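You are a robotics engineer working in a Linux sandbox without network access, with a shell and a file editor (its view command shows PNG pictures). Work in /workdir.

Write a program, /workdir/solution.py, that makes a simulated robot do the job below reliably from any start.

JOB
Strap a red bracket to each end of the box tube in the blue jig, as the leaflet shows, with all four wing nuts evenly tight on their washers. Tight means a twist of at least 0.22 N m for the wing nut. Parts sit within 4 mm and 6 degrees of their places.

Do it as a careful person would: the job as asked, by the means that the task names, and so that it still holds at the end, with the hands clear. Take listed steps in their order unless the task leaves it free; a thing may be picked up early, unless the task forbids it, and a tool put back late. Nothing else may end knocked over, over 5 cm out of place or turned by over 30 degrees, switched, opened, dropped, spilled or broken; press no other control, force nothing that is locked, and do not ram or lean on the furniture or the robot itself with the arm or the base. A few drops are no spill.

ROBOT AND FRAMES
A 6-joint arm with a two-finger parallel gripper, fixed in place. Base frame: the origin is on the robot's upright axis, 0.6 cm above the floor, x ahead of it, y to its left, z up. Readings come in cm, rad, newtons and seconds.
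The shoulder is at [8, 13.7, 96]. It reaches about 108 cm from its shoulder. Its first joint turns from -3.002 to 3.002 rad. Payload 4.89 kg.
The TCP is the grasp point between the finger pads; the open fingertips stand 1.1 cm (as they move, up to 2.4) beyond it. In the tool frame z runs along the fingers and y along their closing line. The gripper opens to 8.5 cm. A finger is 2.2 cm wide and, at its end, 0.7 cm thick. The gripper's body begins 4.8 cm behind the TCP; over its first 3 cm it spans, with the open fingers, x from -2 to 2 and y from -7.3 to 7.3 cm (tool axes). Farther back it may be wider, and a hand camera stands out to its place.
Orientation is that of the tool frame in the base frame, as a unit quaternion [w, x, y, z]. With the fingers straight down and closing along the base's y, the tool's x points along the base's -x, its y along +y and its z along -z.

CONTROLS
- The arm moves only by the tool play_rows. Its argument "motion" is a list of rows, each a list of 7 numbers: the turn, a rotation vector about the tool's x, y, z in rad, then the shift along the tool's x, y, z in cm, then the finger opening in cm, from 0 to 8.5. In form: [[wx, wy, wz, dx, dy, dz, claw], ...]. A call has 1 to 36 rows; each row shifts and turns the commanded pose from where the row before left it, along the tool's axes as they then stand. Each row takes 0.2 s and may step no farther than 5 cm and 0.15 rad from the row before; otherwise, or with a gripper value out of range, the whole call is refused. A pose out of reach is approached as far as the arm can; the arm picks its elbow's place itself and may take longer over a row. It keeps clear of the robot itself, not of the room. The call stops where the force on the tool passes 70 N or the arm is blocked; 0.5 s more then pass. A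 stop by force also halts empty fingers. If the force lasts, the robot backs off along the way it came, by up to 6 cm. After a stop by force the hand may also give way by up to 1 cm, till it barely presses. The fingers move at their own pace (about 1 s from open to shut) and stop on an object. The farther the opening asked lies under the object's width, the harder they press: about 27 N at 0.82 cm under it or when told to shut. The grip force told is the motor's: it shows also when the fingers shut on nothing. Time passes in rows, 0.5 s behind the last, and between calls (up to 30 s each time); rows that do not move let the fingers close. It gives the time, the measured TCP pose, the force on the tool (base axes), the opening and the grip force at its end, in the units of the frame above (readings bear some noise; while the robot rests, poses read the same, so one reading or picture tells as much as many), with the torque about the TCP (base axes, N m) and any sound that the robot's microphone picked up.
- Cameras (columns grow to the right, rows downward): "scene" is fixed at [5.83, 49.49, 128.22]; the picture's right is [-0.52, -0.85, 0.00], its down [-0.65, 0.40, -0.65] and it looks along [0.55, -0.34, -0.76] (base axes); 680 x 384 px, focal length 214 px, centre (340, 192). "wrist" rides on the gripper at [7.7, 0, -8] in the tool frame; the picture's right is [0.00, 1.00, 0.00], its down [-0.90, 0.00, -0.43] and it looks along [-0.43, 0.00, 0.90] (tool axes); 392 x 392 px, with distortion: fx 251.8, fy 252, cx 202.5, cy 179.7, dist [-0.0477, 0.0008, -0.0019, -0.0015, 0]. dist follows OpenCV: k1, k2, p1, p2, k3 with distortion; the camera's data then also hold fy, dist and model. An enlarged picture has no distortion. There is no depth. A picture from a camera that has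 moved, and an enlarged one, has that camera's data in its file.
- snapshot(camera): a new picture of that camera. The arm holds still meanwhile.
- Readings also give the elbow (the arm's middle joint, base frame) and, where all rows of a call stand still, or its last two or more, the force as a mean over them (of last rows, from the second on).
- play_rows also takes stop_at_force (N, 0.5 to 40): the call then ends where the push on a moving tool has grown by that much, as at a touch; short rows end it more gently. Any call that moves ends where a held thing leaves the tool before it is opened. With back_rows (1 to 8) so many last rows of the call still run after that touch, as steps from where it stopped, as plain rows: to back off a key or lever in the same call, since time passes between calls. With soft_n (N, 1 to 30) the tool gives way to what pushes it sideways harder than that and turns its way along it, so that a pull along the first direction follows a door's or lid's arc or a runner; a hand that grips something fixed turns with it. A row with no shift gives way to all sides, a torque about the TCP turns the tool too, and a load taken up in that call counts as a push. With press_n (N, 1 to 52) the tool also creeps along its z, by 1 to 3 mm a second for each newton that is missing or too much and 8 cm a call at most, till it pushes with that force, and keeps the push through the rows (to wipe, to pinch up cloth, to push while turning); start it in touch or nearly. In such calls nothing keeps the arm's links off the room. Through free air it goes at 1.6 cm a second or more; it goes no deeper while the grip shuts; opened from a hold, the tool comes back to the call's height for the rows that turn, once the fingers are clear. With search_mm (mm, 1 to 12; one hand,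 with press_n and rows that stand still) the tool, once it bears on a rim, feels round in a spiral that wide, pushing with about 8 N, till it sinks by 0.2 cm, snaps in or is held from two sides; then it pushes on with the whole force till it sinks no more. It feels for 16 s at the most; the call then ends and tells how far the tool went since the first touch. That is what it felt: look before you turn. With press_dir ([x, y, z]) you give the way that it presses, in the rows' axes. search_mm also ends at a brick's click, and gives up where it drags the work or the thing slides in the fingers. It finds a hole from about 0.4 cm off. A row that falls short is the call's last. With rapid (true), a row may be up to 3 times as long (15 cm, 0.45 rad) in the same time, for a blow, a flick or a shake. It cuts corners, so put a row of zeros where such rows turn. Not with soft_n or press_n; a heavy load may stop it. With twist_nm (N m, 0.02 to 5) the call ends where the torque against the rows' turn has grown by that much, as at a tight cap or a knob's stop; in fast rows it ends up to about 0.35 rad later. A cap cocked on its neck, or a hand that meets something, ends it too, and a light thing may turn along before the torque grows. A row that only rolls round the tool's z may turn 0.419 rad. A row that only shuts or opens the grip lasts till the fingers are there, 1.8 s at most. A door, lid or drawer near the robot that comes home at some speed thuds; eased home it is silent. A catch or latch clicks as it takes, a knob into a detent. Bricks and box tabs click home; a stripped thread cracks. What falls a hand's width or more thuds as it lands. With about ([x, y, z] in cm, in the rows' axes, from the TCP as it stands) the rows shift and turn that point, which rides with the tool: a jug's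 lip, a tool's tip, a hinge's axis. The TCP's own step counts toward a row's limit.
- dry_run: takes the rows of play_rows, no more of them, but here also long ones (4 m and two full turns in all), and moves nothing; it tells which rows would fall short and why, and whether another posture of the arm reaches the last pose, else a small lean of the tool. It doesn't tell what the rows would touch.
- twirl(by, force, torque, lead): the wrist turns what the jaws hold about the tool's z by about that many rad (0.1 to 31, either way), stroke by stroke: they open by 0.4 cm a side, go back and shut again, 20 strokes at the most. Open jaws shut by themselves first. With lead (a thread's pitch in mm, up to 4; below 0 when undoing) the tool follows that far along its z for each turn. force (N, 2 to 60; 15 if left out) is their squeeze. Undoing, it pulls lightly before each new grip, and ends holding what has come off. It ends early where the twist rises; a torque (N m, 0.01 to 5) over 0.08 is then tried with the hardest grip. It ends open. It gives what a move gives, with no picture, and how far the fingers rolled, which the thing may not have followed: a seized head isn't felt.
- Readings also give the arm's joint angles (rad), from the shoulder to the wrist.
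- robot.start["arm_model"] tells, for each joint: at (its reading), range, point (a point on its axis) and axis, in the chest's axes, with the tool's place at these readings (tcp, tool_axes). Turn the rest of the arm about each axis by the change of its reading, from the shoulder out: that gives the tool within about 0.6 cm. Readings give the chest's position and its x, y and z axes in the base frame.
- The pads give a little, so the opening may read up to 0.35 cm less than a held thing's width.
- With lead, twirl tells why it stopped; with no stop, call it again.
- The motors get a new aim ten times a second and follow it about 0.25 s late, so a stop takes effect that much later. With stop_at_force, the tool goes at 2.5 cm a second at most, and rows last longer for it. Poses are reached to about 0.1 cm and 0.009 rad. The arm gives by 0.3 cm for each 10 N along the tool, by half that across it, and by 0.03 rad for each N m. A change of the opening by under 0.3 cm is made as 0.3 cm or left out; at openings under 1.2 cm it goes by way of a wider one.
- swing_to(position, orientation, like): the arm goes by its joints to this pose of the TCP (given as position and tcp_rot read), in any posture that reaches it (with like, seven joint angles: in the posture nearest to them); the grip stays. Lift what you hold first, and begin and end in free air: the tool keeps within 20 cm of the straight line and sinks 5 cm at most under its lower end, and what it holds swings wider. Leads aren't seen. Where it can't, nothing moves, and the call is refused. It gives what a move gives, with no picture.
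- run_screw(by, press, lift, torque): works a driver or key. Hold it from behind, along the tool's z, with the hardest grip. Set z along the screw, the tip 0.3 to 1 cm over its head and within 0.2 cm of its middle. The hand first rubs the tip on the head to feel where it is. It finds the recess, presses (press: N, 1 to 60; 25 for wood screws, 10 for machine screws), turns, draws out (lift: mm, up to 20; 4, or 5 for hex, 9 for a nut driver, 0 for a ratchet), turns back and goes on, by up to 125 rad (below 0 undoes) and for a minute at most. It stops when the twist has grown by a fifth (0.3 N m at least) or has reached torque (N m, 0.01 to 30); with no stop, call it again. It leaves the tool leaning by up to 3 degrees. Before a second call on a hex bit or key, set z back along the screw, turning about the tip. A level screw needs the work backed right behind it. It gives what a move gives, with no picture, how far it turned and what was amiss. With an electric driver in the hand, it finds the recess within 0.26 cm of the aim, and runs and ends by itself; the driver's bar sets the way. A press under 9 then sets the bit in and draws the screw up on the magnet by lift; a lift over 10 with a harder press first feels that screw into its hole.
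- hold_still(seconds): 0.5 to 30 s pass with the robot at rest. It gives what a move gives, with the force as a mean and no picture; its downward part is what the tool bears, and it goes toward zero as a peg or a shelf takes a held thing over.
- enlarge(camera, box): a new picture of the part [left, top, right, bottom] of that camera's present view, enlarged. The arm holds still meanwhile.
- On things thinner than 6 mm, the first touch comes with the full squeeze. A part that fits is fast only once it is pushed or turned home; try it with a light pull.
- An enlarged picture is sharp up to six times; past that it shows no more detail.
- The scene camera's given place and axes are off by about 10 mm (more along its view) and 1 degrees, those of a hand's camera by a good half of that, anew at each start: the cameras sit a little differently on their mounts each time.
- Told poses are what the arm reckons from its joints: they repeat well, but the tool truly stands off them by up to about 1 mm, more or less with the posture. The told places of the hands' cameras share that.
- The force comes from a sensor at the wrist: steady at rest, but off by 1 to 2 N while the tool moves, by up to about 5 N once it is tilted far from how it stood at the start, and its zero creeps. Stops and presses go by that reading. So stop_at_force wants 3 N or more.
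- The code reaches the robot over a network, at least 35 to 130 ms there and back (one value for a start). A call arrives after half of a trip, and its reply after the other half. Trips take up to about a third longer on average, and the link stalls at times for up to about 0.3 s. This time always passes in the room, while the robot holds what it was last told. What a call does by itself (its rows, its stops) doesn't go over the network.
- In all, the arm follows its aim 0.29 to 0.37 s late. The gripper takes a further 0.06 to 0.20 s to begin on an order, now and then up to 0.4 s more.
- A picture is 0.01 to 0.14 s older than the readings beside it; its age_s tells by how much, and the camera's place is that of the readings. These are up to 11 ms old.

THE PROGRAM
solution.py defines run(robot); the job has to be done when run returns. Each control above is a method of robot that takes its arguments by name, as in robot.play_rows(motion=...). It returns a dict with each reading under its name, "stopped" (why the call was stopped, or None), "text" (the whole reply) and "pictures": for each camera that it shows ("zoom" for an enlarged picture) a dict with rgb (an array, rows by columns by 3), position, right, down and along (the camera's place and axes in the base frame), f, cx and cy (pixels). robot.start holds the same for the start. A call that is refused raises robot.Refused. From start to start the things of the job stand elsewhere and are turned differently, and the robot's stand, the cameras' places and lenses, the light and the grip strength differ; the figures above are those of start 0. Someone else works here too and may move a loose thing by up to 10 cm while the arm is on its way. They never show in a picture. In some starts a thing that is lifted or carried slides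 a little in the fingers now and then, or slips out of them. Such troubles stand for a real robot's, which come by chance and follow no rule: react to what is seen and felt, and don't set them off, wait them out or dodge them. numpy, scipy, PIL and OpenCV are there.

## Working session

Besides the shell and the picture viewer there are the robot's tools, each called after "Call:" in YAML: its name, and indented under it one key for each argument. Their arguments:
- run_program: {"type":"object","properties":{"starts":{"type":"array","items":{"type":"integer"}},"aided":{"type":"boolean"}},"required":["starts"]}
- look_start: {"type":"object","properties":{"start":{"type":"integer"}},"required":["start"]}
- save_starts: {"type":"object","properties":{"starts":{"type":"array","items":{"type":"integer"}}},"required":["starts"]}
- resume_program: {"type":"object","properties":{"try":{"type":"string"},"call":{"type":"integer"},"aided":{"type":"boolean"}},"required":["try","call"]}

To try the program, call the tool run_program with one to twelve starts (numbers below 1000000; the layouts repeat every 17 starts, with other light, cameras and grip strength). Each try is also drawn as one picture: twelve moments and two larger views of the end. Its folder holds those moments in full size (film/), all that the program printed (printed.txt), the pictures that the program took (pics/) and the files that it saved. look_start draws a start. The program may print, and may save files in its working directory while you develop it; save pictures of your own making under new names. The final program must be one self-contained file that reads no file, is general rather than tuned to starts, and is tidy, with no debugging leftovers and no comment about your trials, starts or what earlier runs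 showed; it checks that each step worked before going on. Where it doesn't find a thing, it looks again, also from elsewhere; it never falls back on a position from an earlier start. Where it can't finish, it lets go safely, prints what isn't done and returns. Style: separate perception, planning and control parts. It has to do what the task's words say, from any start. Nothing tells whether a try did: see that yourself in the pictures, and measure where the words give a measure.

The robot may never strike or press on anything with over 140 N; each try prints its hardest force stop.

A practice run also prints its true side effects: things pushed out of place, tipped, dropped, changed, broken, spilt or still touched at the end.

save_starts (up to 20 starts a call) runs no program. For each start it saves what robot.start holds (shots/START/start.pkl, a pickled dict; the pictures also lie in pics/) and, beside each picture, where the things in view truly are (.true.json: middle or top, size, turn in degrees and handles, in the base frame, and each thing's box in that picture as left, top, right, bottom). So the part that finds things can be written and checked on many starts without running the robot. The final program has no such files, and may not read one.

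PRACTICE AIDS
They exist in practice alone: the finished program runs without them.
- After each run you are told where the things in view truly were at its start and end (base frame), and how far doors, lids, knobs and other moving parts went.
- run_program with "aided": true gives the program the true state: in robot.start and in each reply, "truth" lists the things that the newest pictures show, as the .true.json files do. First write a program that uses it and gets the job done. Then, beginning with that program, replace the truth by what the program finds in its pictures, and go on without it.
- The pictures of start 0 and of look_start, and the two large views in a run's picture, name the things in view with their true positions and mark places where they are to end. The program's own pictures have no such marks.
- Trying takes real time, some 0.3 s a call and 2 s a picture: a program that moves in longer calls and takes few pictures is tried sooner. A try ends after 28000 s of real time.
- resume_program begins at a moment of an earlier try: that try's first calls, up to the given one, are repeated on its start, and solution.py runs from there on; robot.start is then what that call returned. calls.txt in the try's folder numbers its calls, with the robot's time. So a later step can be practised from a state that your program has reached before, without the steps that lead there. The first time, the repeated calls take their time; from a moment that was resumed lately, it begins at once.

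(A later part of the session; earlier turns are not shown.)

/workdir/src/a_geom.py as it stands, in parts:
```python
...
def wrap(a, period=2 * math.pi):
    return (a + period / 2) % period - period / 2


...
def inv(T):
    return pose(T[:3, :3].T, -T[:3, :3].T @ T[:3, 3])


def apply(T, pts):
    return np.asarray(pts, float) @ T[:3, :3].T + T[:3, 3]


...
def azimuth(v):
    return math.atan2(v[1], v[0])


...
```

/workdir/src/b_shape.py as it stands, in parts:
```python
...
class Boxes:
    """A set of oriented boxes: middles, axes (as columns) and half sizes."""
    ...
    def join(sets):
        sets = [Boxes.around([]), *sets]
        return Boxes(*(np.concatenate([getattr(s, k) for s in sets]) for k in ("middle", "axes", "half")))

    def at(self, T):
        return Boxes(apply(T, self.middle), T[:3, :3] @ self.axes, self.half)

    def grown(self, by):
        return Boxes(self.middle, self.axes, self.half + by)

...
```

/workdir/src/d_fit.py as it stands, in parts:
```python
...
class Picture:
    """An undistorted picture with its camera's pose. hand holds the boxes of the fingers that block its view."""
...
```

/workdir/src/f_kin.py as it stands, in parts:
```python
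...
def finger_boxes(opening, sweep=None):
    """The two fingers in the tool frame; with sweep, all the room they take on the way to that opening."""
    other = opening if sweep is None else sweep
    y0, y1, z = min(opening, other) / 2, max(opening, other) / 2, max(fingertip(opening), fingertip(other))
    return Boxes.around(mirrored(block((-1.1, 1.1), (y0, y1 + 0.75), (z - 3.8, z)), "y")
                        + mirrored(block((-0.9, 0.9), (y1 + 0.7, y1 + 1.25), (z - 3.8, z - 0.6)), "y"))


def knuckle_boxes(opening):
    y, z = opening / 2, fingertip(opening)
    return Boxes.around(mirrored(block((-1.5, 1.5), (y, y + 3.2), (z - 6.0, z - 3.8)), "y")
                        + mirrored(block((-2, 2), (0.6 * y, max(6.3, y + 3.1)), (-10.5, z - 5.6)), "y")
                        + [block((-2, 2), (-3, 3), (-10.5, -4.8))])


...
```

Call:
run_program:
  starts: [3,4,5,6,7,8,9,10,11,12,13,14]
  aided: true

```text
start 3: the program ran to its end; ended at 59 s after 64 calls; force stops 0; side effects: none; picture: runs/010_start3/film.png
truly, at the start (base frame, cm): box tube middle [26.3, 80.8, 77.8], turned 124.0 degrees; black bolt strap middle [57.9, 62.0, 75.3], turned -39.0 degrees; red angle bracket middle [39.8, 70.1, 78.6], turned -135.0 degrees; large washer middle [78.9, 42.7, 77.1], turned -129.0 degrees; large washer middle [83.6, 38.9, 77.1], turned -129.0 degrees; black bolt strap middle [67.9, 54.8, 75.3], turned -27.0 degrees; red angle bracket middle [45.1, 64.8, 78.6], turned -135.0 degrees; large washer middle [82.1, 46.6, 77.1], turned -129.0 degrees; large washer middle [86.8, 42.8, 77.1], turned -129.0 degrees; wing nut middle [73.1, 20.0, 75.6], turned 92.0 degrees; wing nut middle [53.5, 35.6, 75.6], turned 19.0 degrees; wing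 nut middle [64.2, 44.6, 76.3], turned -45.0 degrees; wing nut middle [71.2, 57.3, 75.6], turned 134.0 degrees; batten board middle [42.1, 67.8, 77.5], turned -45.0 degrees
truly, at the end (base frame, cm): box tube middle [26.3, 80.8, 77.8], turned 124.0 degrees; black bolt strap middle [57.9, 62.0, 75.3], turned -39.0 degrees; red angle bracket middle [39.8, 70.1, 78.6], turned -135.0 degrees; large washer middle [78.9, 42.7, 77.1], turned -129.0 degrees; black bolt strap middle [67.9, 54.8, 75.3], turned -27.0 degrees; red angle bracket middle [45.1, 64.8, 78.6], turned -135.0 degrees; large washer middle [82.1, 46.6, 77.1], turned -129.0 degrees; large washer middle [86.8, 42.8, 77.1], turned -129.0 degrees; wing nut middle [73.1, 20.0, 75.6], turned 92.0 degrees; wing nut middle [53.5, 35.6, 75.6], turned 19.0 degrees; wing nut middle [64.2, 44.6, 76.3], turned -45.0 degrees; wing nut middle [71.2, 57.3, 75.6], turned 134.0 degrees; batten board middle [42.1, 67.8, 77.5], turned -45.0 degrees; peg board middle [79.7, 38.8, 76.1], turned -39.0 degrees; leaflet middle [72.7, 72.0, 89.5], turned -39.0 degrees; square picket middle [87.0, 23.8, 85.5], turned -39.0 degrees

start 4: the program ran to its end; ended at 59 s after 62 calls; force stops 0; side effects: none; picture: runs/010_start4/film.png
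truly, at the start (base frame, cm): box tube middle [30.5, 78.9, 77.6], turned -126.0 degrees; black bolt strap middle [67.4, 68.6, 75.2], turned -21.0 degrees; red angle bracket middle [45.0, 77.6, 78.4], turned -143.0 degrees; large washer middle [79.9, 45.9, 76.9], turned -124.0 degrees; large washer middle [84.9, 42.6, 76.9], turned -124.0 degrees; black bolt strap middle [76.6, 60.5, 75.2], turned -42.0 degrees; red angle bracket middle [49.5, 71.7, 78.4], turned -143.0 degrees; large washer middle [87.7, 46.8, 76.9], turned -124.0 degrees; wing nut middle [60.1, 36.7, 75.5], turned 83.0 degrees; wing nut middle [76.0, 43.0, 76.7], turned -50.0 degrees; wing nut middle [92.5, 44.7, 75.3], turned 98.0 degrees; wing nut middle [92.7, 52.7, 75.5], turned 77.0 degrees
truly, at the end (base frame, cm): box tube middle [30.5, 78.9, 77.6], turned -126.0 degrees; black bolt strap middle [67.4, 68.6, 75.2], turned -21.0 degrees; red angle bracket middle [45.0, 77.6, 78.4], turned -143.0 degrees; large washer middle [79.9, 45.9, 76.9], turned -124.0 degrees; large washer middle [84.9, 42.6, 76.9], turned -124.0 degrees; black bolt strap middle [76.6, 60.5, 75.2], turned -42.0 degrees; red angle bracket middle [49.5, 71.7, 78.4], turned -143.0 degrees; large washer middle [82.7, 50.1, 76.9], turned -124.0 degrees; large washer middle [87.7, 46.8, 76.9], turned -124.0 degrees; wing nut middle [60.1, 36.7, 75.5], turned 83.0 degrees; wing nut middle [76.0, 43.0, 76.7], turned -50.0 degrees; wing nut middle [92.5, 44.7, 75.3], turned 98.0 degrees; wing nut middle [92.7, 52.7, 75.5], turned 77.0 degrees; peg board middle [81.1, 42.2, 75.9], turned -34.0 degrees; batten board middle [46.9, 75.1, 77.3], turned -53.0 degrees; leaflet middle [77.2, 78.9, 89.4], turned -42.0 degrees

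start 5: the program ran to its end; ended at 52 s after 64 calls; force stops 0; side effects: none; picture: runs/010_start5/film.png
truly, at the start (base frame, cm): box tube middle [20.4, 83.5, 76.6], turned 54.0 degrees; black bolt strap middle [54.9, 62.9, 74.1], turned -42.0 degrees; red angle bracket middle [28.6, 63.4, 77.4], turned -115.0 degrees; large washer middle [70.2, 44.2, 75.9], turned -131.0 degrees; large washer middle [74.7, 40.2, 75.9], turned -131.0 degrees; black bolt strap middle [64.7, 55.6, 74.1], turned -35.0 degrees; red angle bracket middle [35.4, 60.2, 77.4], turned -115.0 degrees; large washer middle [73.5, 47.9, 75.9], turned -131.0 degrees; large washer middle [78.0, 44.0, 75.9], turned -131.0 degrees; wing nut middle [54.9, 36.9, 74.5], turned -83.0 degrees; wing nut middle [69.9, 50.3, 74.4], turned -154.0 degrees; wing nut middle [65.8, 54.7, 74.5], turned -172.0 degrees; wing nut middle [56.7, 26.0, 74.5], turned 132.0 degrees; batten board middle [31.4, 62.1, 76.3], turned -25.0 degrees
truly, at the end (base frame, cm): box tube middle [20.4, 83.5, 76.6], turned 54.0 degrees; black bolt strap middle [54.9, 62.9, 74.1], turned -42.0 degrees; red angle bracket middle [28.6, 63.4, 77.4], turned -115.0 degrees; large washer middle [70.2, 44.2, 75.9], turned -131.0 degrees; black bolt strap middle [64.7, 55.6, 74.1], turned -35.0 degrees; red angle bracket middle [35.4, 60.2, 77.4], turned -115.0 degrees; large washer middle [73.5, 47.9, 75.9], turned -131.0 degrees; large washer middle [78.0, 44.0, 75.9], turned -131.0 degrees; wing nut middle [54.9, 36.9, 74.5], turned -83.0 degrees; wing nut middle [69.9, 50.3, 74.4], turned -154.0 degrees; wing nut middle [65.8, 54.7, 74.5], turned -172.0 degrees; wing nut middle [56.7, 26.0,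 74.5], turned 132.0 degrees; batten board middle [31.4, 62.1, 76.3], turned -25.0 degrees; peg board middle [70.8, 40.3, 74.9], turned -41.0 degrees; leaflet middle [65.1, 73.3, 88.4], turned -35.0 degrees; bar stand middle [83.3, 29.9, 75.9], turned -37.0 degrees

start 6: the program ran to its end; ended at 56 s after 64 calls; force stops 0; side effects: none; picture: runs/010_start6/film.png
truly, at the start (base frame, cm): box tube middle [39.7, 73.7, 76.9], turned -140.0 degrees; black bolt strap middle [59.0, 54.2, 74.4], turned -40.0 degrees; red angle bracket middle [43.1, 64.7, 77.7], turned -144.0 degrees; large washer middle [68.1, 23.5, 76.2], turned -129.0 degrees; large washer middle [72.8, 19.7, 76.2], turned -129.0 degrees; black bolt strap middle [67.2, 44.4, 74.4], turned -55.0 degrees; red angle bracket middle [47.5, 58.7, 77.7], turned -144.0 degrees; large washer middle [71.3, 27.3, 76.2], turned -129.0 degrees; large washer middle [75.9, 23.5, 76.2], turned -129.0 degrees; wing nut middle [70.6, 39.8, 74.7], turned -60.0 degrees; wing nut middle [68.3, 46.0, 74.7], turned 21.0 degrees; wing nut middle [70.3, 34.0, 74.7], turned 36.0 degrees; wing nut middle [50.9, 43.0, 75.4], turned -119.0 degrees; batten board middle [45.0, 62.2, 76.6], turned -54.0 degrees; leaflet middle [67.2, 63.4, 88.6], turned -48.0 degrees
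truly, at the end (base frame, cm): box tube middle [39.7, 73.7, 76.9], turned -140.0 degrees; black bolt strap middle [59.0, 54.2, 74.4], turned -40.0 degrees; red angle bracket middle [43.1, 64.7, 77.7], turned -144.0 degrees; large washer middle [68.1, 23.5, 76.2], turned -129.0 degrees; black bolt strap middle [67.2, 44.4, 74.4], turned -55.0 degrees; red angle bracket middle [47.5, 58.7, 77.7], turned -144.0 degrees; large washer middle [71.3, 27.3, 76.2], turned -129.0 degrees; wing nut middle [70.6, 39.8, 74.7], turned -60.0 degrees; wing nut middle [68.3, 46.0, 74.7], turned 21.0 degrees; wing nut middle [70.3, 34.0, 74.7], turned 36.0 degrees; wing nut middle [50.9, 43.0, 75.4], turned -119.0 degrees; peg board middle [68.8, 19.6, 75.2], turned -39.0 degrees; batten board middle [45.0, 62.2, 76.6], turned -54.0 degrees; leaflet middle [67.2, 63.4, 88.6], turned -48.0 degrees; railing post middle [87.0, 16.7, 83.6], turned -47.0 degrees; bar stand middle [82.7, 12.7, 76.1], turned -47.0 degrees

start 7: the program ran to its end; ended at 57 s after 64 calls; force stops 0; side effects: none; picture: runs/010_start7/film.png
truly, at the start (base frame, cm): box tube middle [13.9, 79.9, 76.3], turned -157.0 degrees; black bolt strap middle [48.5, 64.3, 73.8], turned -34.0 degrees; red angle bracket middle [23.7, 68.6, 77.1], turned -109.0 degrees; large washer middle [66.4, 38.0, 75.6], turned -138.0 degrees; large washer middle [70.4, 33.5, 75.6], turned -138.0 degrees; black bolt strap middle [62.8, 51.3, 73.8], turned -35.0 degrees; red angle bracket middle [30.9, 66.3, 77.1], turned -109.0 degrees; large washer middle [70.0, 41.3, 75.6], turned -138.0 degrees; large washer middle [74.1, 36.9, 75.6], turned -138.0 degrees; wing nut middle [67.7, 29.8,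 75.3], turned 5.0 degrees; wing nut middle [54.5, 24.4, 74.1], turned -125.0 degrees; wing nut middle [58.8, 22.6, 74.1], turned -45.0 degrees; wing nut middle [76.7, 40.6, 74.1], turned 85.0 degrees; square picket middle [69.5, 14.6, 84.0], turned -41.0 degrees; square picket middle [72.5, 18.0, 84.0], turned -41.0 degrees; peg board middle [66.5, 34.1, 74.6], turned -48.0 degrees
truly, at the end (base frame, cm): box tube middle [13.9, 79.9, 76.3], turned -157.0 degrees; black bolt strap middle [48.5, 64.3, 73.8], turned -34.0 degrees; red angle bracket middle [23.7, 68.6, 77.1], turned -109.0 degrees; large washer middle [66.4, 38.0, 75.6], turned -138.0 degrees; large washer middle [70.4, 33.5, 75.6], turned -138.0 degrees; black bolt strap middle [62.8, 51.3, 73.8], turned -35.0 degrees; red angle bracket middle [30.9, 66.3, 77.1], turned -109.0 degrees; large washer middle [70.0, 41.3, 75.6], turned -138.0 degrees; large washer middle [74.1, 36.9, 75.6], turned -138.0 degrees; wing nut middle [76.7, 40.6, 74.1], turned 85.0 degrees; peg board middle [66.5, 34.1, 74.6], turned -48.0 degrees; leaflet middle [66.5, 66.7, 88.0], turned -39.0 degrees; batten board middle [26.7, 67.6, 76.0], turned -19.0 degrees; square picket middle [78.4, 24.8, 84.0], turned -41.0 degrees; railing post middle [81.9, 28.7, 83.0], turned -41.0 degrees; bar stand middle [77.9, 24.2, 75.5], turned -41.0 degrees

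start 8: the program ran to its end; ended at 56 s after 64 calls; force stops 0; side effects: none; picture: runs/010_start8/film.png
truly, at the start (base frame, cm): box tube middle [30.5, 84.6, 76.1], turned 68.0 degrees; black bolt strap middle [65.2, 68.3, 73.6], turned -54.0 degrees; red angle bracket middle [49.0, 79.0, 76.9], turned -130.0 degrees; large washer middle [72.9, 36.1, 75.4], turned -142.0 degrees; black bolt strap middle [74.4, 60.0, 73.6], turned -58.0 degrees; red angle bracket middle [54.8, 74.2, 76.9], turned -130.0 degrees; large washer middle [76.9, 39.2, 75.4], turned -142.0 degrees; wing nut middle [58.0, 40.0, 73.8], turned -86.0 degrees; wing nut middle [82.5, 54.9, 74.1], turned -161.0 degrees; wing nut middle [65.3, 42.4, 74.6], turned -76.0 degrees; wing nut middle [85.0, 46.8, 74.0], turned -83.0 degrees; square picket middle [76.3, 17.8, 83.8], turned -51.0 degrees; square picket middle [79.8, 20.7, 83.8], turned -51.0 degrees; square picket middle [83.3, 23.5, 83.8], turned -51.0 degrees; square picket middle [86.8, 26.4, 83.8], turned -51.0 degrees; peg board middle [72.8, 32.2, 74.4], turned -52.0 degrees
truly, at the end (base frame, cm): box tube middle [30.5, 84.6, 76.1], turned 68.0 degrees; black bolt strap middle [65.2, 68.3, 73.6], turned -54.0 degrees; red angle bracket middle [49.0, 79.0, 76.9], turned -130.0 degrees; large washer middle [72.9, 36.1, 75.4], turned -142.0 degrees; black bolt strap middle [74.4, 60.0, 73.6], turned -58.0 degrees; red angle bracket middle [54.8, 74.2, 76.9], turned -130.0 degrees; large washer middle [76.9, 39.2, 75.4], turned -142.0 degrees; wing nut middle [58.0, 40.0, 73.8], turned -86.0 degrees; wing nut middle [65.3, 42.4, 74.6], turned -76.0 degrees; wing nut middle [85.0, 46.8, 74.0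], turned -83.0 degrees; batten board middle [51.4, 77.0, 75.8], turned -40.0 degrees; peg board middle [72.8, 32.2, 74.4], turned -52.0 degrees; leaflet middle [77.3, 76.4, 87.8], turned -50.0 degrees; square picket middle [83.3, 23.5, 83.8], turned -51.0 degrees; square picket middle [79.8, 20.7, 83.8], turned -51.0 degrees; square picket middle [86.8, 26.4, 83.8], turned -51.0 degrees

start 9: the program ran to its end; ended at 57 s after 64 calls; force stops 0; side effects: none; picture: runs/010_start9/film.png
truly, at the start (base frame, cm): box tube middle [10.2, 84.8, 76.2], turned -140.0 degrees; black bolt strap middle [45.7, 80.9, 73.7], turned -33.0 degrees; red angle bracket middle [23.4, 83.3, 77.0], turned -128.0 degrees; large washer middle [62.2, 58.7, 75.5], turned -125.0 degrees; large washer middle [67.2, 55.3, 75.5], turned -125.0 degrees; black bolt strap middle [59.0, 73.8, 73.7], turned -29.0 degrees; red angle bracket middle [29.3, 78.7, 77.0], turned -128.0 degrees; large washer middle [65.1, 62.8, 75.5], turned -125.0 degrees; large washer middle [70.0, 59.4, 75.5], turned -125.0 degrees; wing nut middle [52.2, 68.3, 74.9], turned 117.0 degrees; wing nut middle [62.7, 52.5, 75.2], turned 124.0 degrees; wing nut middle [45.6, 49.4, 74.0], turned 168.0 degrees; wing nut middle [67.2, 45.9, 74.0], turned -120.0 degrees; square picket middle [70.1, 36.8, 83.9], turned -35.0 degrees; square picket middle [72.7, 40.4, 83.9], turned -35.0 degrees; square picket middle [75.2, 44.1, 83.9], turned -35.0 degrees
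truly, at the end (base frame, cm): box tube middle [10.2, 84.8, 76.2], turned -140.0 degrees; black bolt strap middle [45.7, 80.9, 73.7], turned -33.0 degrees; red angle bracket middle [23.4, 83.3, 77.0], turned -128.0 degrees; large washer middle [62.2, 58.7, 75.5], turned -125.0 degrees; black bolt strap middle [59.0, 73.8, 73.7], turned -29.0 degrees; red angle bracket middle [29.3, 78.7, 77.0], turned -128.0 degrees; large washer middle [65.1, 62.8, 75.5], turned -125.0 degrees; large washer middle [70.0, 59.4, 75.5], turned -125.0 degrees; wing nut middle [52.2, 68.3, 74.9], turned 117.0 degrees; wing nut middle [62.7, 52.5, 75.2], turned 124.0 degrees; wing nut middle [45.6, 49.4, 74.0], turned 168.0 degrees; batten board middle [25.9, 81.3, 75.9], turned -38.0 degrees; peg board middle [63.3, 54.9, 74.5], turned -35.0 degrees; leaflet middle [54.6, 91.3, 87.9], turned -35.0 degrees; square picket middle [75.2, 44.1, 83.9], turned -35.0 degrees; square picket middle [72.7, 40.4, 83.9], turned -35.0 degrees

start 10: the program ran to its end; ended at 60 s after 64 calls; force stops 0; side effects: none; picture: runs/010_start10/film.png
truly, at the start (base frame, cm): box tube middle [14.1, 82.3, 76.5], turned 57.0 degrees; black bolt strap middle [49.4, 74.5, 74.0], turned -26.0 degrees; red angle bracket middle [26.3, 74.4, 77.3], turned -105.0 degrees; large washer middle [65.4, 49.9, 75.8], turned -117.0 degrees; large washer middle [70.8, 47.3, 75.8], turned -117.0 degrees; black bolt strap middle [59.8, 66.0, 74.0], turned -39.0 degrees; red angle bracket middle [33.5, 72.4, 77.3], turned -105.0 degrees; large washer middle [67.6, 54.4, 75.8], turned -117.0 degrees; large washer middle [73.0, 51.7, 75.8], turned -117.0 degrees; wing nut middle [72.7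, 39.8, 74.3], turned 176.0 degrees; wing nut middle [56.8, 61.8, 74.5], turned 165.0 degrees; wing nut middle [66.8, 65.1, 74.3], turned 1.0 degrees; wing nut middle [79.4, 54.3, 74.3], turned -123.0 degrees; batten board middle [29.3, 73.6, 76.2], turned -15.0 degrees
truly, at the end (base frame, cm): box tube middle [14.1, 82.3, 76.5], turned 57.0 degrees; black bolt strap middle [49.4, 74.5, 74.0], turned -26.0 degrees; red angle bracket middle [26.3, 74.4, 77.3], turned -105.0 degrees; large washer middle [65.4, 49.9, 75.8], turned -117.0 degrees; black bolt strap middle [59.8, 66.0, 74.0], turned -39.0 degrees; red angle bracket middle [33.5, 72.4, 77.3], turned -105.0 degrees; large washer middle [67.6, 54.4, 75.8], turned -117.0 degrees; large washer middle [73.0, 51.7, 75.8], turned -117.0 degrees; wing nut middle [56.8, 61.8, 74.5], turned 165.0 degrees; wing nut middle [66.8, 65.1, 74.3], turned 1.0 degrees; wing nut middle [79.4, 54.3, 74.3], turned -123.0 degrees; batten board middle [29.3, 73.6, 76.2], turned -15.0 degrees; peg board middle [67.0, 46.4, 74.8], turned -27.0 degrees; leaflet middle [61.1, 82.1, 88.2], turned -32.0 degrees; square picket middle [80.5, 37.1, 84.2], turned -31.0 degrees; square picket middle [78.2, 33.3, 84.2], turned -31.0 degrees

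start 11: the program ran to its end; ended at 55 s after 64 calls; force stops 0; side effects: none; picture: runs/010_start11/film.png
truly, at the start (base frame, cm): box tube middle [87.1, 20.1, 76.2], turned -50.0 degrees; black bolt strap middle [81.7, -13.2, 73.7], turned -88.0 degrees; red angle bracket middle [75.1, 3.9, 77.0], turned -175.0 degrees; large washer middle [69.8, -43.7, 75.5], turned 175.0 degrees; large washer middle [69.3, -49.6, 75.5], turned 175.0 degrees; black bolt strap middle [81.7, -29.7, 73.7], turned -91.0 degrees; red angle bracket middle [75.7, -3.6, 77.0], turned -175.0 degrees; large washer middle [74.8, -44.1, 75.5], turned 175.0 degrees; large washer middle [74.3, -50.1, 75.5], turned 175.0 degrees; wing nut middle [76.4, -28.9, 74.2], turned -76.0 degrees; wing nut middle [55.6, -40.4, 74.1], turned -22.0 degrees; wing nut middle [62.3, -33.4, 74.7], turned 160.0 degrees; wing nut middle [82.0, -27.8, 74.0], turned 23.0 degrees; batten board middle [75.3, 0.8, 75.9], turned -85.0 degrees; peg board middle [67.0, -46.4, 74.5], turned -95.0 degrees; leaflet middle [94.5, -28.7, 87.9], turned -86.0 degrees
truly, at the end (base frame, cm): box tube middle [87.1, 20.1, 76.2], turned -50.0 degrees; black bolt strap middle [81.7, -13.2, 73.7], turned -88.0 degrees; red angle bracket middle [75.1, 3.9, 77.0], turned -175.0 degrees; large washer middle [69.8, -43.7, 75.5], turned 175.0 degrees; large washer middle [69.3, -49.6, 75.5], turned 175.0 degrees; black bolt strap middle [81.7, -29.7, 73.7], turned -91.0 degrees; red angle bracket middle [75.7, -3.6, 77.0], turned -175.0 degrees; large washer middle [74.8, -44.1, 75.5], turned 175.0 degrees; large washer middle [74.3, -50.1, 75.5], turned 175.0 degrees; wing nut middle [76.4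, -28.9, 74.2], turned -76.0 degrees; wing nut middle [55.6, -40.4, 74.1], turned -22.0 degrees; wing nut middle [62.3, -33.4, 74.7], turned 160.0 degrees; wing nut middle [82.0, -27.8, 74.0], turned 23.0 degrees; batten board middle [75.3, 0.8, 75.9], turned -85.0 degrees; peg board middle [67.0, -46.4, 74.5], turned -95.0 degrees; leaflet middle [94.5, -28.7, 87.9], turned -86.0 degrees

start 12: the program ran to its end; ended at 52 s after 64 calls; force stops 0; side effects: none; picture: runs/010_start12/film.png
truly, at the start (base frame, cm): box tube middle [24.4, 78.7, 76.5], turned 111.0 degrees; black bolt strap middle [57.0, 68.5, 74.0], turned -62.0 degrees; red angle bracket middle [33.2, 63.4, 77.3], turned -133.0 degrees; large washer middle [72.7, 41.3, 75.8], turned -135.0 degrees; large washer middle [76.9, 37.0, 75.8], turned -135.0 degrees; black bolt strap middle [70.7, 55.7, 74.0], turned -48.0 degrees; red angle bracket middle [38.6, 58.3, 77.3], turned -133.0 degrees; large washer middle [76.2, 44.8, 75.8], turned -135.0 degrees; large washer middle [80.5, 40.5, 75.8], turned -135.0 degrees; wing nut middle [56.3, 50.9, 75.0], turned -122.0 degrees; wing nut middle [62.0, 38.3, 74.5], turned 99.0 degrees; wing nut middle [71.3, 33.8, 75.6], turned 101.0 degrees; wing nut middle [67.3, 42.9, 74.3], turned -50.0 degrees; batten board middle [35.5, 61.3, 76.2], turned -43.0 degrees
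truly, at the end (base frame, cm): box tube middle [24.4, 78.7, 76.5], turned 111.0 degrees; black bolt strap middle [57.0, 68.5, 74.0], turned -62.0 degrees; red angle bracket middle [33.2, 63.4, 77.3], turned -133.0 degrees; large washer middle [72.7, 41.3, 75.8], turned -135.0 degrees; large washer middle [76.9, 37.0, 75.8], turned -135.0 degrees; black bolt strap middle [70.7, 55.7, 74.0], turned -48.0 degrees; red angle bracket middle [38.6, 58.3, 77.3], turned -133.0 degrees; large washer middle [76.2, 44.8, 75.8], turned -135.0 degrees; large washer middle [80.5, 40.5, 75.8], turned -135.0 degrees; wing nut middle [56.3, 50.9, 75.0], turned -122.0 degrees; wing nut middle [62.0, 38.3, 74.5], turned 99.0 degrees; wing nut middle [67.3, 42.9, 74.3], turned -50.0 degrees; batten board middle [35.5, 61.3, 76.2], turned -43.0 degrees; peg board middle [73.0, 37.4, 74.8], turned -45.0 degrees; leaflet middle [69.2, 75.7, 88.2], turned -48.0 degrees; square picket middle [84.2, 26.4, 84.2], turned -46.0 degrees

start 13: the program ran to its end; ended at 53 s after 64 calls; force stops 0; side effects: none; picture: runs/010_start13/film.png
truly, at the start (base frame, cm): box tube middle [46.0, 76.5, 77.2], turned 9.0 degrees; black bolt strap middle [63.9, 55.1, 74.8], turned -52.0 degrees; red angle bracket middle [44.1, 52.2, 78.0], turned -116.0 degrees; large washer middle [76.8, 18.0, 76.5], turned -145.0 degrees; large washer middle [80.2, 13.1, 76.5], turned -145.0 degrees; black bolt strap middle [78.4, 35.2, 74.8], turned -59.0 degrees; red angle bracket middle [50.9, 48.9, 78.0], turned -116.0 degrees; large washer middle [80.9, 20.8, 76.5], turned -145.0 degrees; large washer middle [84.3, 15.9, 76.5], turned -145.0 degrees; wing nut middle [75.2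, 4.0, 75.3], turned -99.0 degrees; wing nut middle [89.4, 27.0, 75.1], turned 34.0 degrees; wing nut middle [80.0, 36.5, 75.1], turned 66.0 degrees; wing nut middle [66.5, 20.7, 75.6], turned 76.0 degrees; square picket middle [76.5, -3.1, 84.9], turned -56.0 degrees; square picket middle [80.2, -0.6, 84.9], turned -56.0 degrees; peg board middle [76.5, 14.1, 75.5], turned -55.0 degrees
truly, at the end (base frame, cm): box tube middle [46.0, 76.5, 77.2], turned 9.0 degrees; black bolt strap middle [63.9, 55.1, 74.8], turned -52.0 degrees; red angle bracket middle [44.1, 52.2, 78.0], turned -116.0 degrees; large washer middle [76.8, 18.0, 76.5], turned -145.0 degrees; black bolt strap middle [78.4, 35.2, 74.8], turned -59.0 degrees; red angle bracket middle [50.9, 48.9, 78.0], turned -116.0 degrees; large washer middle [80.9, 20.8, 76.5], turned -145.0 degrees; wing nut middle [89.4, 27.0, 75.1], turned 34.0 degrees; wing nut middle [80.0, 36.5, 75.1], turned 66.0 degrees; wing nut middle [66.5, 20.7, 75.6], turned 76.0 degrees; batten board middle [47.0, 50.8, 76.9], turned -26.0 degrees; peg board middle [76.5, 14.1, 75.5], turned -55.0 degrees; leaflet middle [84.6, 52.2, 89.0], turned -55.0 degrees; square picket middle [87.6, 4.5, 84.9], turned -56.0 degrees; railing post middle [91.9, 7.5, 84.0], turned -56.0 degrees; bar stand middle [87.0, 4.1, 76.5], turned -56.0 degrees

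start 14: the program ran to its end; ended at 54 s after 64 calls; force stops 0; side effects: none; picture: runs/010_start14/film.png
truly, at the start (base frame, cm): box tube middle [33.9, 76.0, 77.1], turned 72.0 degrees; black bolt strap middle [71.7, 59.8, 74.6], turned -47.0 degrees; red angle bracket middle [53.9, 71.3, 77.9], turned -156.0 degrees; large washer middle [83.7, 28.8, 76.4], turned -134.0 degrees; large washer middle [88.0, 24.6, 76.4], turned -134.0 degrees; black bolt strap middle [80.5, 50.4, 74.6], turned -46.0 degrees; red angle bracket middle [57.0, 64.5, 77.9], turned -156.0 degrees; large washer middle [87.1, 32.4, 76.4], turned -134.0 degrees; large washer middle [91.5, 28.3, 76.4], turned -134.0 degrees; wing nut middle [78.0, 55.7, 74.9], turned -142.0 degrees; wing nut middle [80.9, 45.3, 76.2], turned 83.0 degrees; wing nut middle [84.0, 19.9, 76.1], turned 148.0 degrees; wing nut middle [73.6, 29.4, 74.9], turned 94.0 degrees
truly, at the end (base frame, cm): box tube middle [33.9, 76.0, 77.1], turned 72.0 degrees; black bolt strap middle [71.7, 59.8, 74.6], turned -47.0 degrees; red angle bracket middle [53.9, 71.3, 77.9], turned -156.0 degrees; large washer middle [83.7, 28.8, 76.4], turned -134.0 degrees; black bolt strap middle [80.5, 50.4, 74.6], turned -46.0 degrees; red angle bracket middle [57.0, 64.5, 77.9], turned -156.0 degrees; large washer middle [87.1, 32.4, 76.4], turned -134.0 degrees; wing nut middle [78.0, 55.7, 74.9], turned -142.0 degrees; wing nut middle [80.9, 45.3, 76.2], turned 83.0 degrees; wing nut middle [84.0, 19.9, 76.1], turned 148.0 degrees; wing nut middle [73.6, 29.4, 74.9], turned 94.0 degrees; leaflet middle [89.4, 61.8, 88.8], turned -46.0 degrees; peg board middle [84.1, 24.9, 75.4], turned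 -44.0 degrees; batten board middle [55.2, 68.5, 76.8], turned -66.0 degrees; square picket middle [94.0, 16.3, 84.8], turned -47.0 degrees; square picket middle [90.6, 13.2, 84.8], turned -47.0 degrees
```

Call:
run_program:
  starts: [15,16]
  aided: true

```text
start 15: the program ran to its end; ended at 60 s after 64 calls; force stops 0; side effects: none; picture: runs/011_start15/film.png
truly, at the start (base frame, cm): box tube middle [26.9, 79.3, 77.8], turned -171.0 degrees; black bolt strap middle [54.5, 61.7, 75.3], turned -44.0 degrees; red angle bracket middle [32.4, 63.1, 78.6], turned -137.0 degrees; large washer middle [65.5, 32.0, 77.1], turned -135.0 degrees; black bolt strap middle [66.8, 48.5, 75.3], turned -45.0 degrees; red angle bracket middle [37.5, 57.6, 78.6], turned -137.0 degrees; large washer middle [69.0, 35.5, 77.1], turned -135.0 degrees; wing nut middle [58.2, 20.0, 75.7], turned -179.0 degrees; wing nut middle [47.4, 33.0, 75.6], turned 25.0 degrees; wing nut middle [76.9, 42.0, 75.6], turned 142.0 degrees; wing nut middle [52.7, 23.9, 75.6], turned -122.0 degrees; batten board middle [34.6, 60.8, 77.5], turned -47.0 degrees
truly, at the end (base frame, cm): box tube middle [26.9, 79.3, 77.8], turned -171.0 degrees; black bolt strap middle [54.5, 61.7, 75.3], turned -44.0 degrees; red angle bracket middle [32.4, 63.1, 78.6], turned -137.0 degrees; large washer middle [65.5, 32.0, 77.1], turned -135.0 degrees; black bolt strap middle [66.8, 48.5, 75.3], turned -45.0 degrees; red angle bracket middle [37.5, 57.6, 78.6], turned -137.0 degrees; large washer middle [69.0, 35.5, 77.1], turned -135.0 degrees; wing nut middle [47.4, 33.0, 75.6], turned 25.0 degrees; wing nut middle [76.9, 42.0, 75.6], turned 142.0 degrees; wing nut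 middle [52.7, 23.9, 75.6], turned -122.0 degrees; batten board middle [34.6, 60.8, 77.5], turned -47.0 degrees; peg board middle [65.8, 28.1, 76.1], turned -45.0 degrees; leaflet middle [69.8, 65.3, 89.5], turned -45.0 degrees; square picket middle [77.2, 18.0, 85.5], turned -46.0 degrees; square picket middle [80.5, 21.1, 85.5], turned -46.0 degrees; railing post middle [84.3, 24.7, 84.5], turned -46.0 degrees

start 16: the program ran to its end; ended at 53 s after 64 calls; force stops 0; side effects: none; picture: runs/011_start16/film.png
truly, at the start (base frame, cm): box tube middle [12.8, 93.1, 77.2], turned 69.0 degrees; black bolt strap middle [48.0, 75.0, 74.7], turned -47.0 degrees; red angle bracket middle [25.0, 80.7, 78.0], turned -100.0 degrees; large washer middle [61.8, 46.7, 76.5], turned -117.0 degrees; large washer middle [67.2, 44.0, 76.5], turned -117.0 degrees; black bolt strap middle [57.9, 65.6, 74.7], turned -41.0 degrees; red angle bracket middle [32.4, 79.4, 78.0], turned -100.0 degrees; large washer middle [64.1, 51.2, 76.5], turned -117.0 degrees; large washer middle [69.5, 48.4, 76.5], turned -117.0 degrees; wing nut middle [67.2, 60.1, 75.0], turned 145.0 degrees; wing nut middle [48.2, 46.5, 75.0], turned 83.0 degrees; wing nut middle [43.9, 42.1, 75.0], turned 117.0 degrees; wing nut middle [71.6, 43.4, 75.0], turned 51.0 degrees; peg board middle [63.4, 43.1, 75.5], turned -27.0 degrees; square picket middle [70.6, 27.9, 84.9], turned -38.0 degrees; square picket middle [73.4, 31.5, 84.9], turned -38.0 degrees
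truly, at the end (base frame, cm): box tube middle [12.8, 93.1, 77.2], turned 69.0 degrees; black bolt strap middle [48.0, 75.0, 74.7], turned -47.0 degrees; red angle bracket middle [25.0, 80.7, 78.0], turned -100.0 degrees; large washer middle [61.8, 46.7, 76.5], turned -117.0 degrees; large washer middle [67.2, 44.0, 76.5], turned -117.0 degrees; black bolt strap middle [57.9, 65.6, 74.7], turned -41.0 degrees; red angle bracket middle [32.4, 79.4, 78.0], turned -100.0 degrees; large washer middle [64.1, 51.2, 76.5], turned -117.0 degrees; wing nut middle [67.2, 60.1, 75.0], turned 145.0 degrees; wing nut middle [48.2, 46.5, 75.0], turned 83.0 degrees; wing nut middle [43.9, 42.1, 75.0], turned 117.0 degrees; wing nut middle [71.6, 43.4, 75.0], turned 51.0 degrees; peg board middle [63.4, 43.1, 75.5], turned -27.0 degrees; leaflet middle [61.4, 80.5, 88.9], turned -38.0 degrees; batten board middle [28.1, 80.2, 76.9], turned -10.0 degrees; square picket middle [76.1, 35.0, 84.9], turned -38.0 degrees
```

```bash
cd /workdir; cat >> dev/lib.py <<'E'
def mkpic(e,D=None):
    rgb=cv2.imdecode(e['png'],1); t=e['told']
    p=Picture(dict(rgb=rgb,along=t[:3,2],right=t[:3,0],position=t[:3,3],f=e['f'],cx=e['centre'][0]+.5,cy=e['centre'][1]+.5))
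    p.camera=e['camera'] if D is None else t@D; p.tool=e['tool']; o=e['opening']; p.opening=o
    p.hand=Boxes.join([finger_boxes(o).grown(0.08), knuckle_boxes(o).grown(0.1)]).at(p.tool); return p
def survey_log(s):
    f=[g for k in ('009','010','011') for g in glob.glob(f'/workdir/runs/{k}_start{s}/log.pkl')][0]; L=pickle.load(open(f,'rb'))
    c=[e for e in L['events'] if e['name']=='cal'][0]; L['J'],L['D'],L['mount']=c['J'],c['D'],c['mount']
    L['things']=list({(t['name'],tuple(t['centre'])):t for v in L['truth'].values() for t in v}.values())
    L['P']=[mkpic(e,c['D']) for e in L['pics']]; return L
E
cat > /tmp/s.py <<'E'
exec(open('/workdir/dev/lib.py').read())
for s in range(17):
    L=survey_log(s); J=L['J']; y=math.degrees(azimuth(J[:3,0])); o=[]
    for n in ('leaflet','tube','batten','peg','picket','strap','nut'):
        ts=[t for t in L['things'] if n in t['name']]
        if n=='picket': ts=sorted(ts,key=lambda t:apply(inv(J),t['centre'])[1])[:1]
        o.append(n[:3]+' '+' '.join('(%.0f,%.0f'%tuple(apply(inv(J),t['centre'])[:2])+(')' if n=='nut' else ';%.0f)'%wrap(t['yaw']-y,180)) for t in ts))
    print(s,'dz%.2f'%(J[2,3]-[t for t in L['things'] if 'tube' in t['name']][0]['foot_top_z'][0]),' '.join(o))
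print({t['name']:(t['size'],t['tilt'],np.array(t['foot_top_z'])-J[2,3]+.8) for t in L['things'] if t['name'].split()[-1] in('leaflet','post','picket','rack','stand')}, {t['name'] for t in L['things']})
E
python3 /tmp/s.py; grep -h "real\|no view" runs/01[01]*/log.txt | cut -c1-40 | tr '\n' ' '
```

```text
0 dz0.71 lea (2,27;1) tub (-41,-6;60) bat (-23,-1;19) peg (23,-2;3) pic (39,-10;-0) str (-7,15;2) (10,13;-11) nut (8,13) (12,15) (13,8) (15,-8)
1 dz0.71 lea (-0,27;-0) tub (-44,-6;-86) bat (-27,5;-30) peg (25,-2;-6) pic (38,-10;-0) str (-7,15;4) (8,14;10) nut (9,8) (11,-14) (31,13) (14,-7)
2 dz0.74 lea (-5,27;1) tub (-43,-4;11) bat (-21,-5;-3) peg (24,2;5) pic (39,-10;-0) str (-5,12;24) (8,13;3) nut (16,-16) (29,17) (27,-12) (10,-11)
3 dz0.75 lea (-3,28;-0) tub (-45,5;-17) bat (-24,5;-6) peg (23,6;-0) pic (39,-10;-0) str (-8,11;-0) (4,11;12) nut (30,-12) (5,-13) (8,1) (5,15)
4 dz0.79 lea (-4,27;-1) tub (-39,-4;-85) bat (-25,4;-12) peg (23,2;7) pic (38,-10;-0) str (-5,13;20) (7,13;-1) nut (11,-16) (18,-1) (30,11) (25,17)
5 dz0.78 lea (-2,27;1) tub (-44,8;-90) bat (-22,-2;11) peg (22,4;-5) pic (38,-10;-1) str (-4,12;-6) (8,12;1) nut (11,-9) (16,11) (10,12) (19,-16)
6 dz0.69 lea (-9,26;-1) tub (-35,13;87) bat (-23,9;-7) peg (24,-3;8) pic (38,-10;0) str (-8,14;7) (5,13;-8) nut (10,12) (4,15) (14,8) (-5,0)
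7 dz0.85 lea (2,27;2) tub (-46,2;64) bat (-29,2;22) peg (23,3;-7) pic (39,-10;0) str (-10,13;7) (9,13;6) nut (27,0) (21,-13) (25,-11) (27,14)
8 dz0.49 lea (-6,28;0) tub (-42,-3;-62) bat (-23,8;10) peg (25,-4;-2) pic (38,-10;-1) str (-8,13;-4) (5,15;-8) nut (10,-10) (14,18) (12,-3) (22,15)
9 dz0.81 lea (-5,26;-0) tub (-38,-5;75) bat (-23,1;-3) peg (23,1;-0) pic (38,-10;-0) str (-7,12;2) (8,14;6) nut (6,6) (23,-1) (11,-14) (31,-4)
10 dz0.89 lea (-1,27;-1) tub (-42,3;88) bat (-24,4;16) peg (22,-0;4) pic (39,-10;-0) str (-7,15;5) (6,13;-8) nut (30,-3) (6,8) (12,16) (29,13)
11 dz0.73 lea (7,27;3) tub (-41,20;39) bat (-22,8;4) peg (25,-1;-6) pic (38,-10;-1) str (-8,14;1) (8,14;-2) nut (7,8) (19,-13) (12,-6) (6,14)
12 dz0.84 lea (-7,27;-2) tub (-41,-3;-23) bat (-21,-7;3) peg (23,3;1) pic (38,-10;-0) str (-11,13;-16) (8,14;-2) nut (1,1) (14,-4) (24,-1) (15,3)
13 dz0.81 lea (-3,28;1) tub (-44,10;65) bat (-23,-4;30) peg (24,-0;1) pic (39,-10;-0) str (-17,12;4) (8,13;-3) nut (32,-7) (21,18) (8,15) (13,-5)
14 dz0.79 lea (2,26;1) tub (-46,-5;-61) bat (-26,6;-19) peg (25,-2;3) pic (38,-10;0) str (-9,12;0) (4,12;1) nut (-1,14) (8,9) (29,-6) (15,-7)
15 dz0.77 lea (-1,26;1) tub (-41,5;55) bat (-22,-2;-1) peg (23,-2;1) pic (38,-10;0) str (-9,13;2) (9,12;1) nut (24,-13) (7,-12) (21,15) (17,-15)
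16 dz0.77 lea (-1,26;-1) tub (-47,7;-74) bat (-27,6;27) peg (24,-2;10) pic (39,-10;-1) str (-8,14;-10) (6,12;-4) nut (16,13) (9,-9) (9,-15) (30,3)
{'leaflet': ([42.0, 12.1, 29.5], 0, array([ 0.031, 29.431])), 'square picket': ([1.2, 1.2, 18.4], 0, array([ 1.531, 19.931])), 'railing post': ([3.4, 3.4, 16.5], 0, array([ 1.531, 18.031]))} {'batten board', 'square picket', 'peg board', 'railing post', 'wing nut', 'box tube', 'black bolt strap', 'large washer', 'leaflet', 'red angle bracket'}
[38|64] real 42.741 cpu 1.804 [38|64] real 39.152 cpu 1.793 [38|64] real 38.564 cpu 1.790 [38|64] real 38.016 cpu 1.869 [38|64] real 37.586 cpu 1.761 [38|64] real 40.220 cpu 1.781 [5|13] no view (0, 0, 0) [95, 86.0] [0] [37|62] real 38.557 cpu 1.698 [38|64] real 38.329 cpu 1.793 [38|64] real 39.936 cpu 1.815 [38|64] real 39.983 cpu 1.746 [38|64] real 37.554 cpu 1.780 [38|64] real 39.200 cpu 1.856 [38|64] real 35.469 cpu 1.704 [38|64] real 32.355 cpu 1.679 
```

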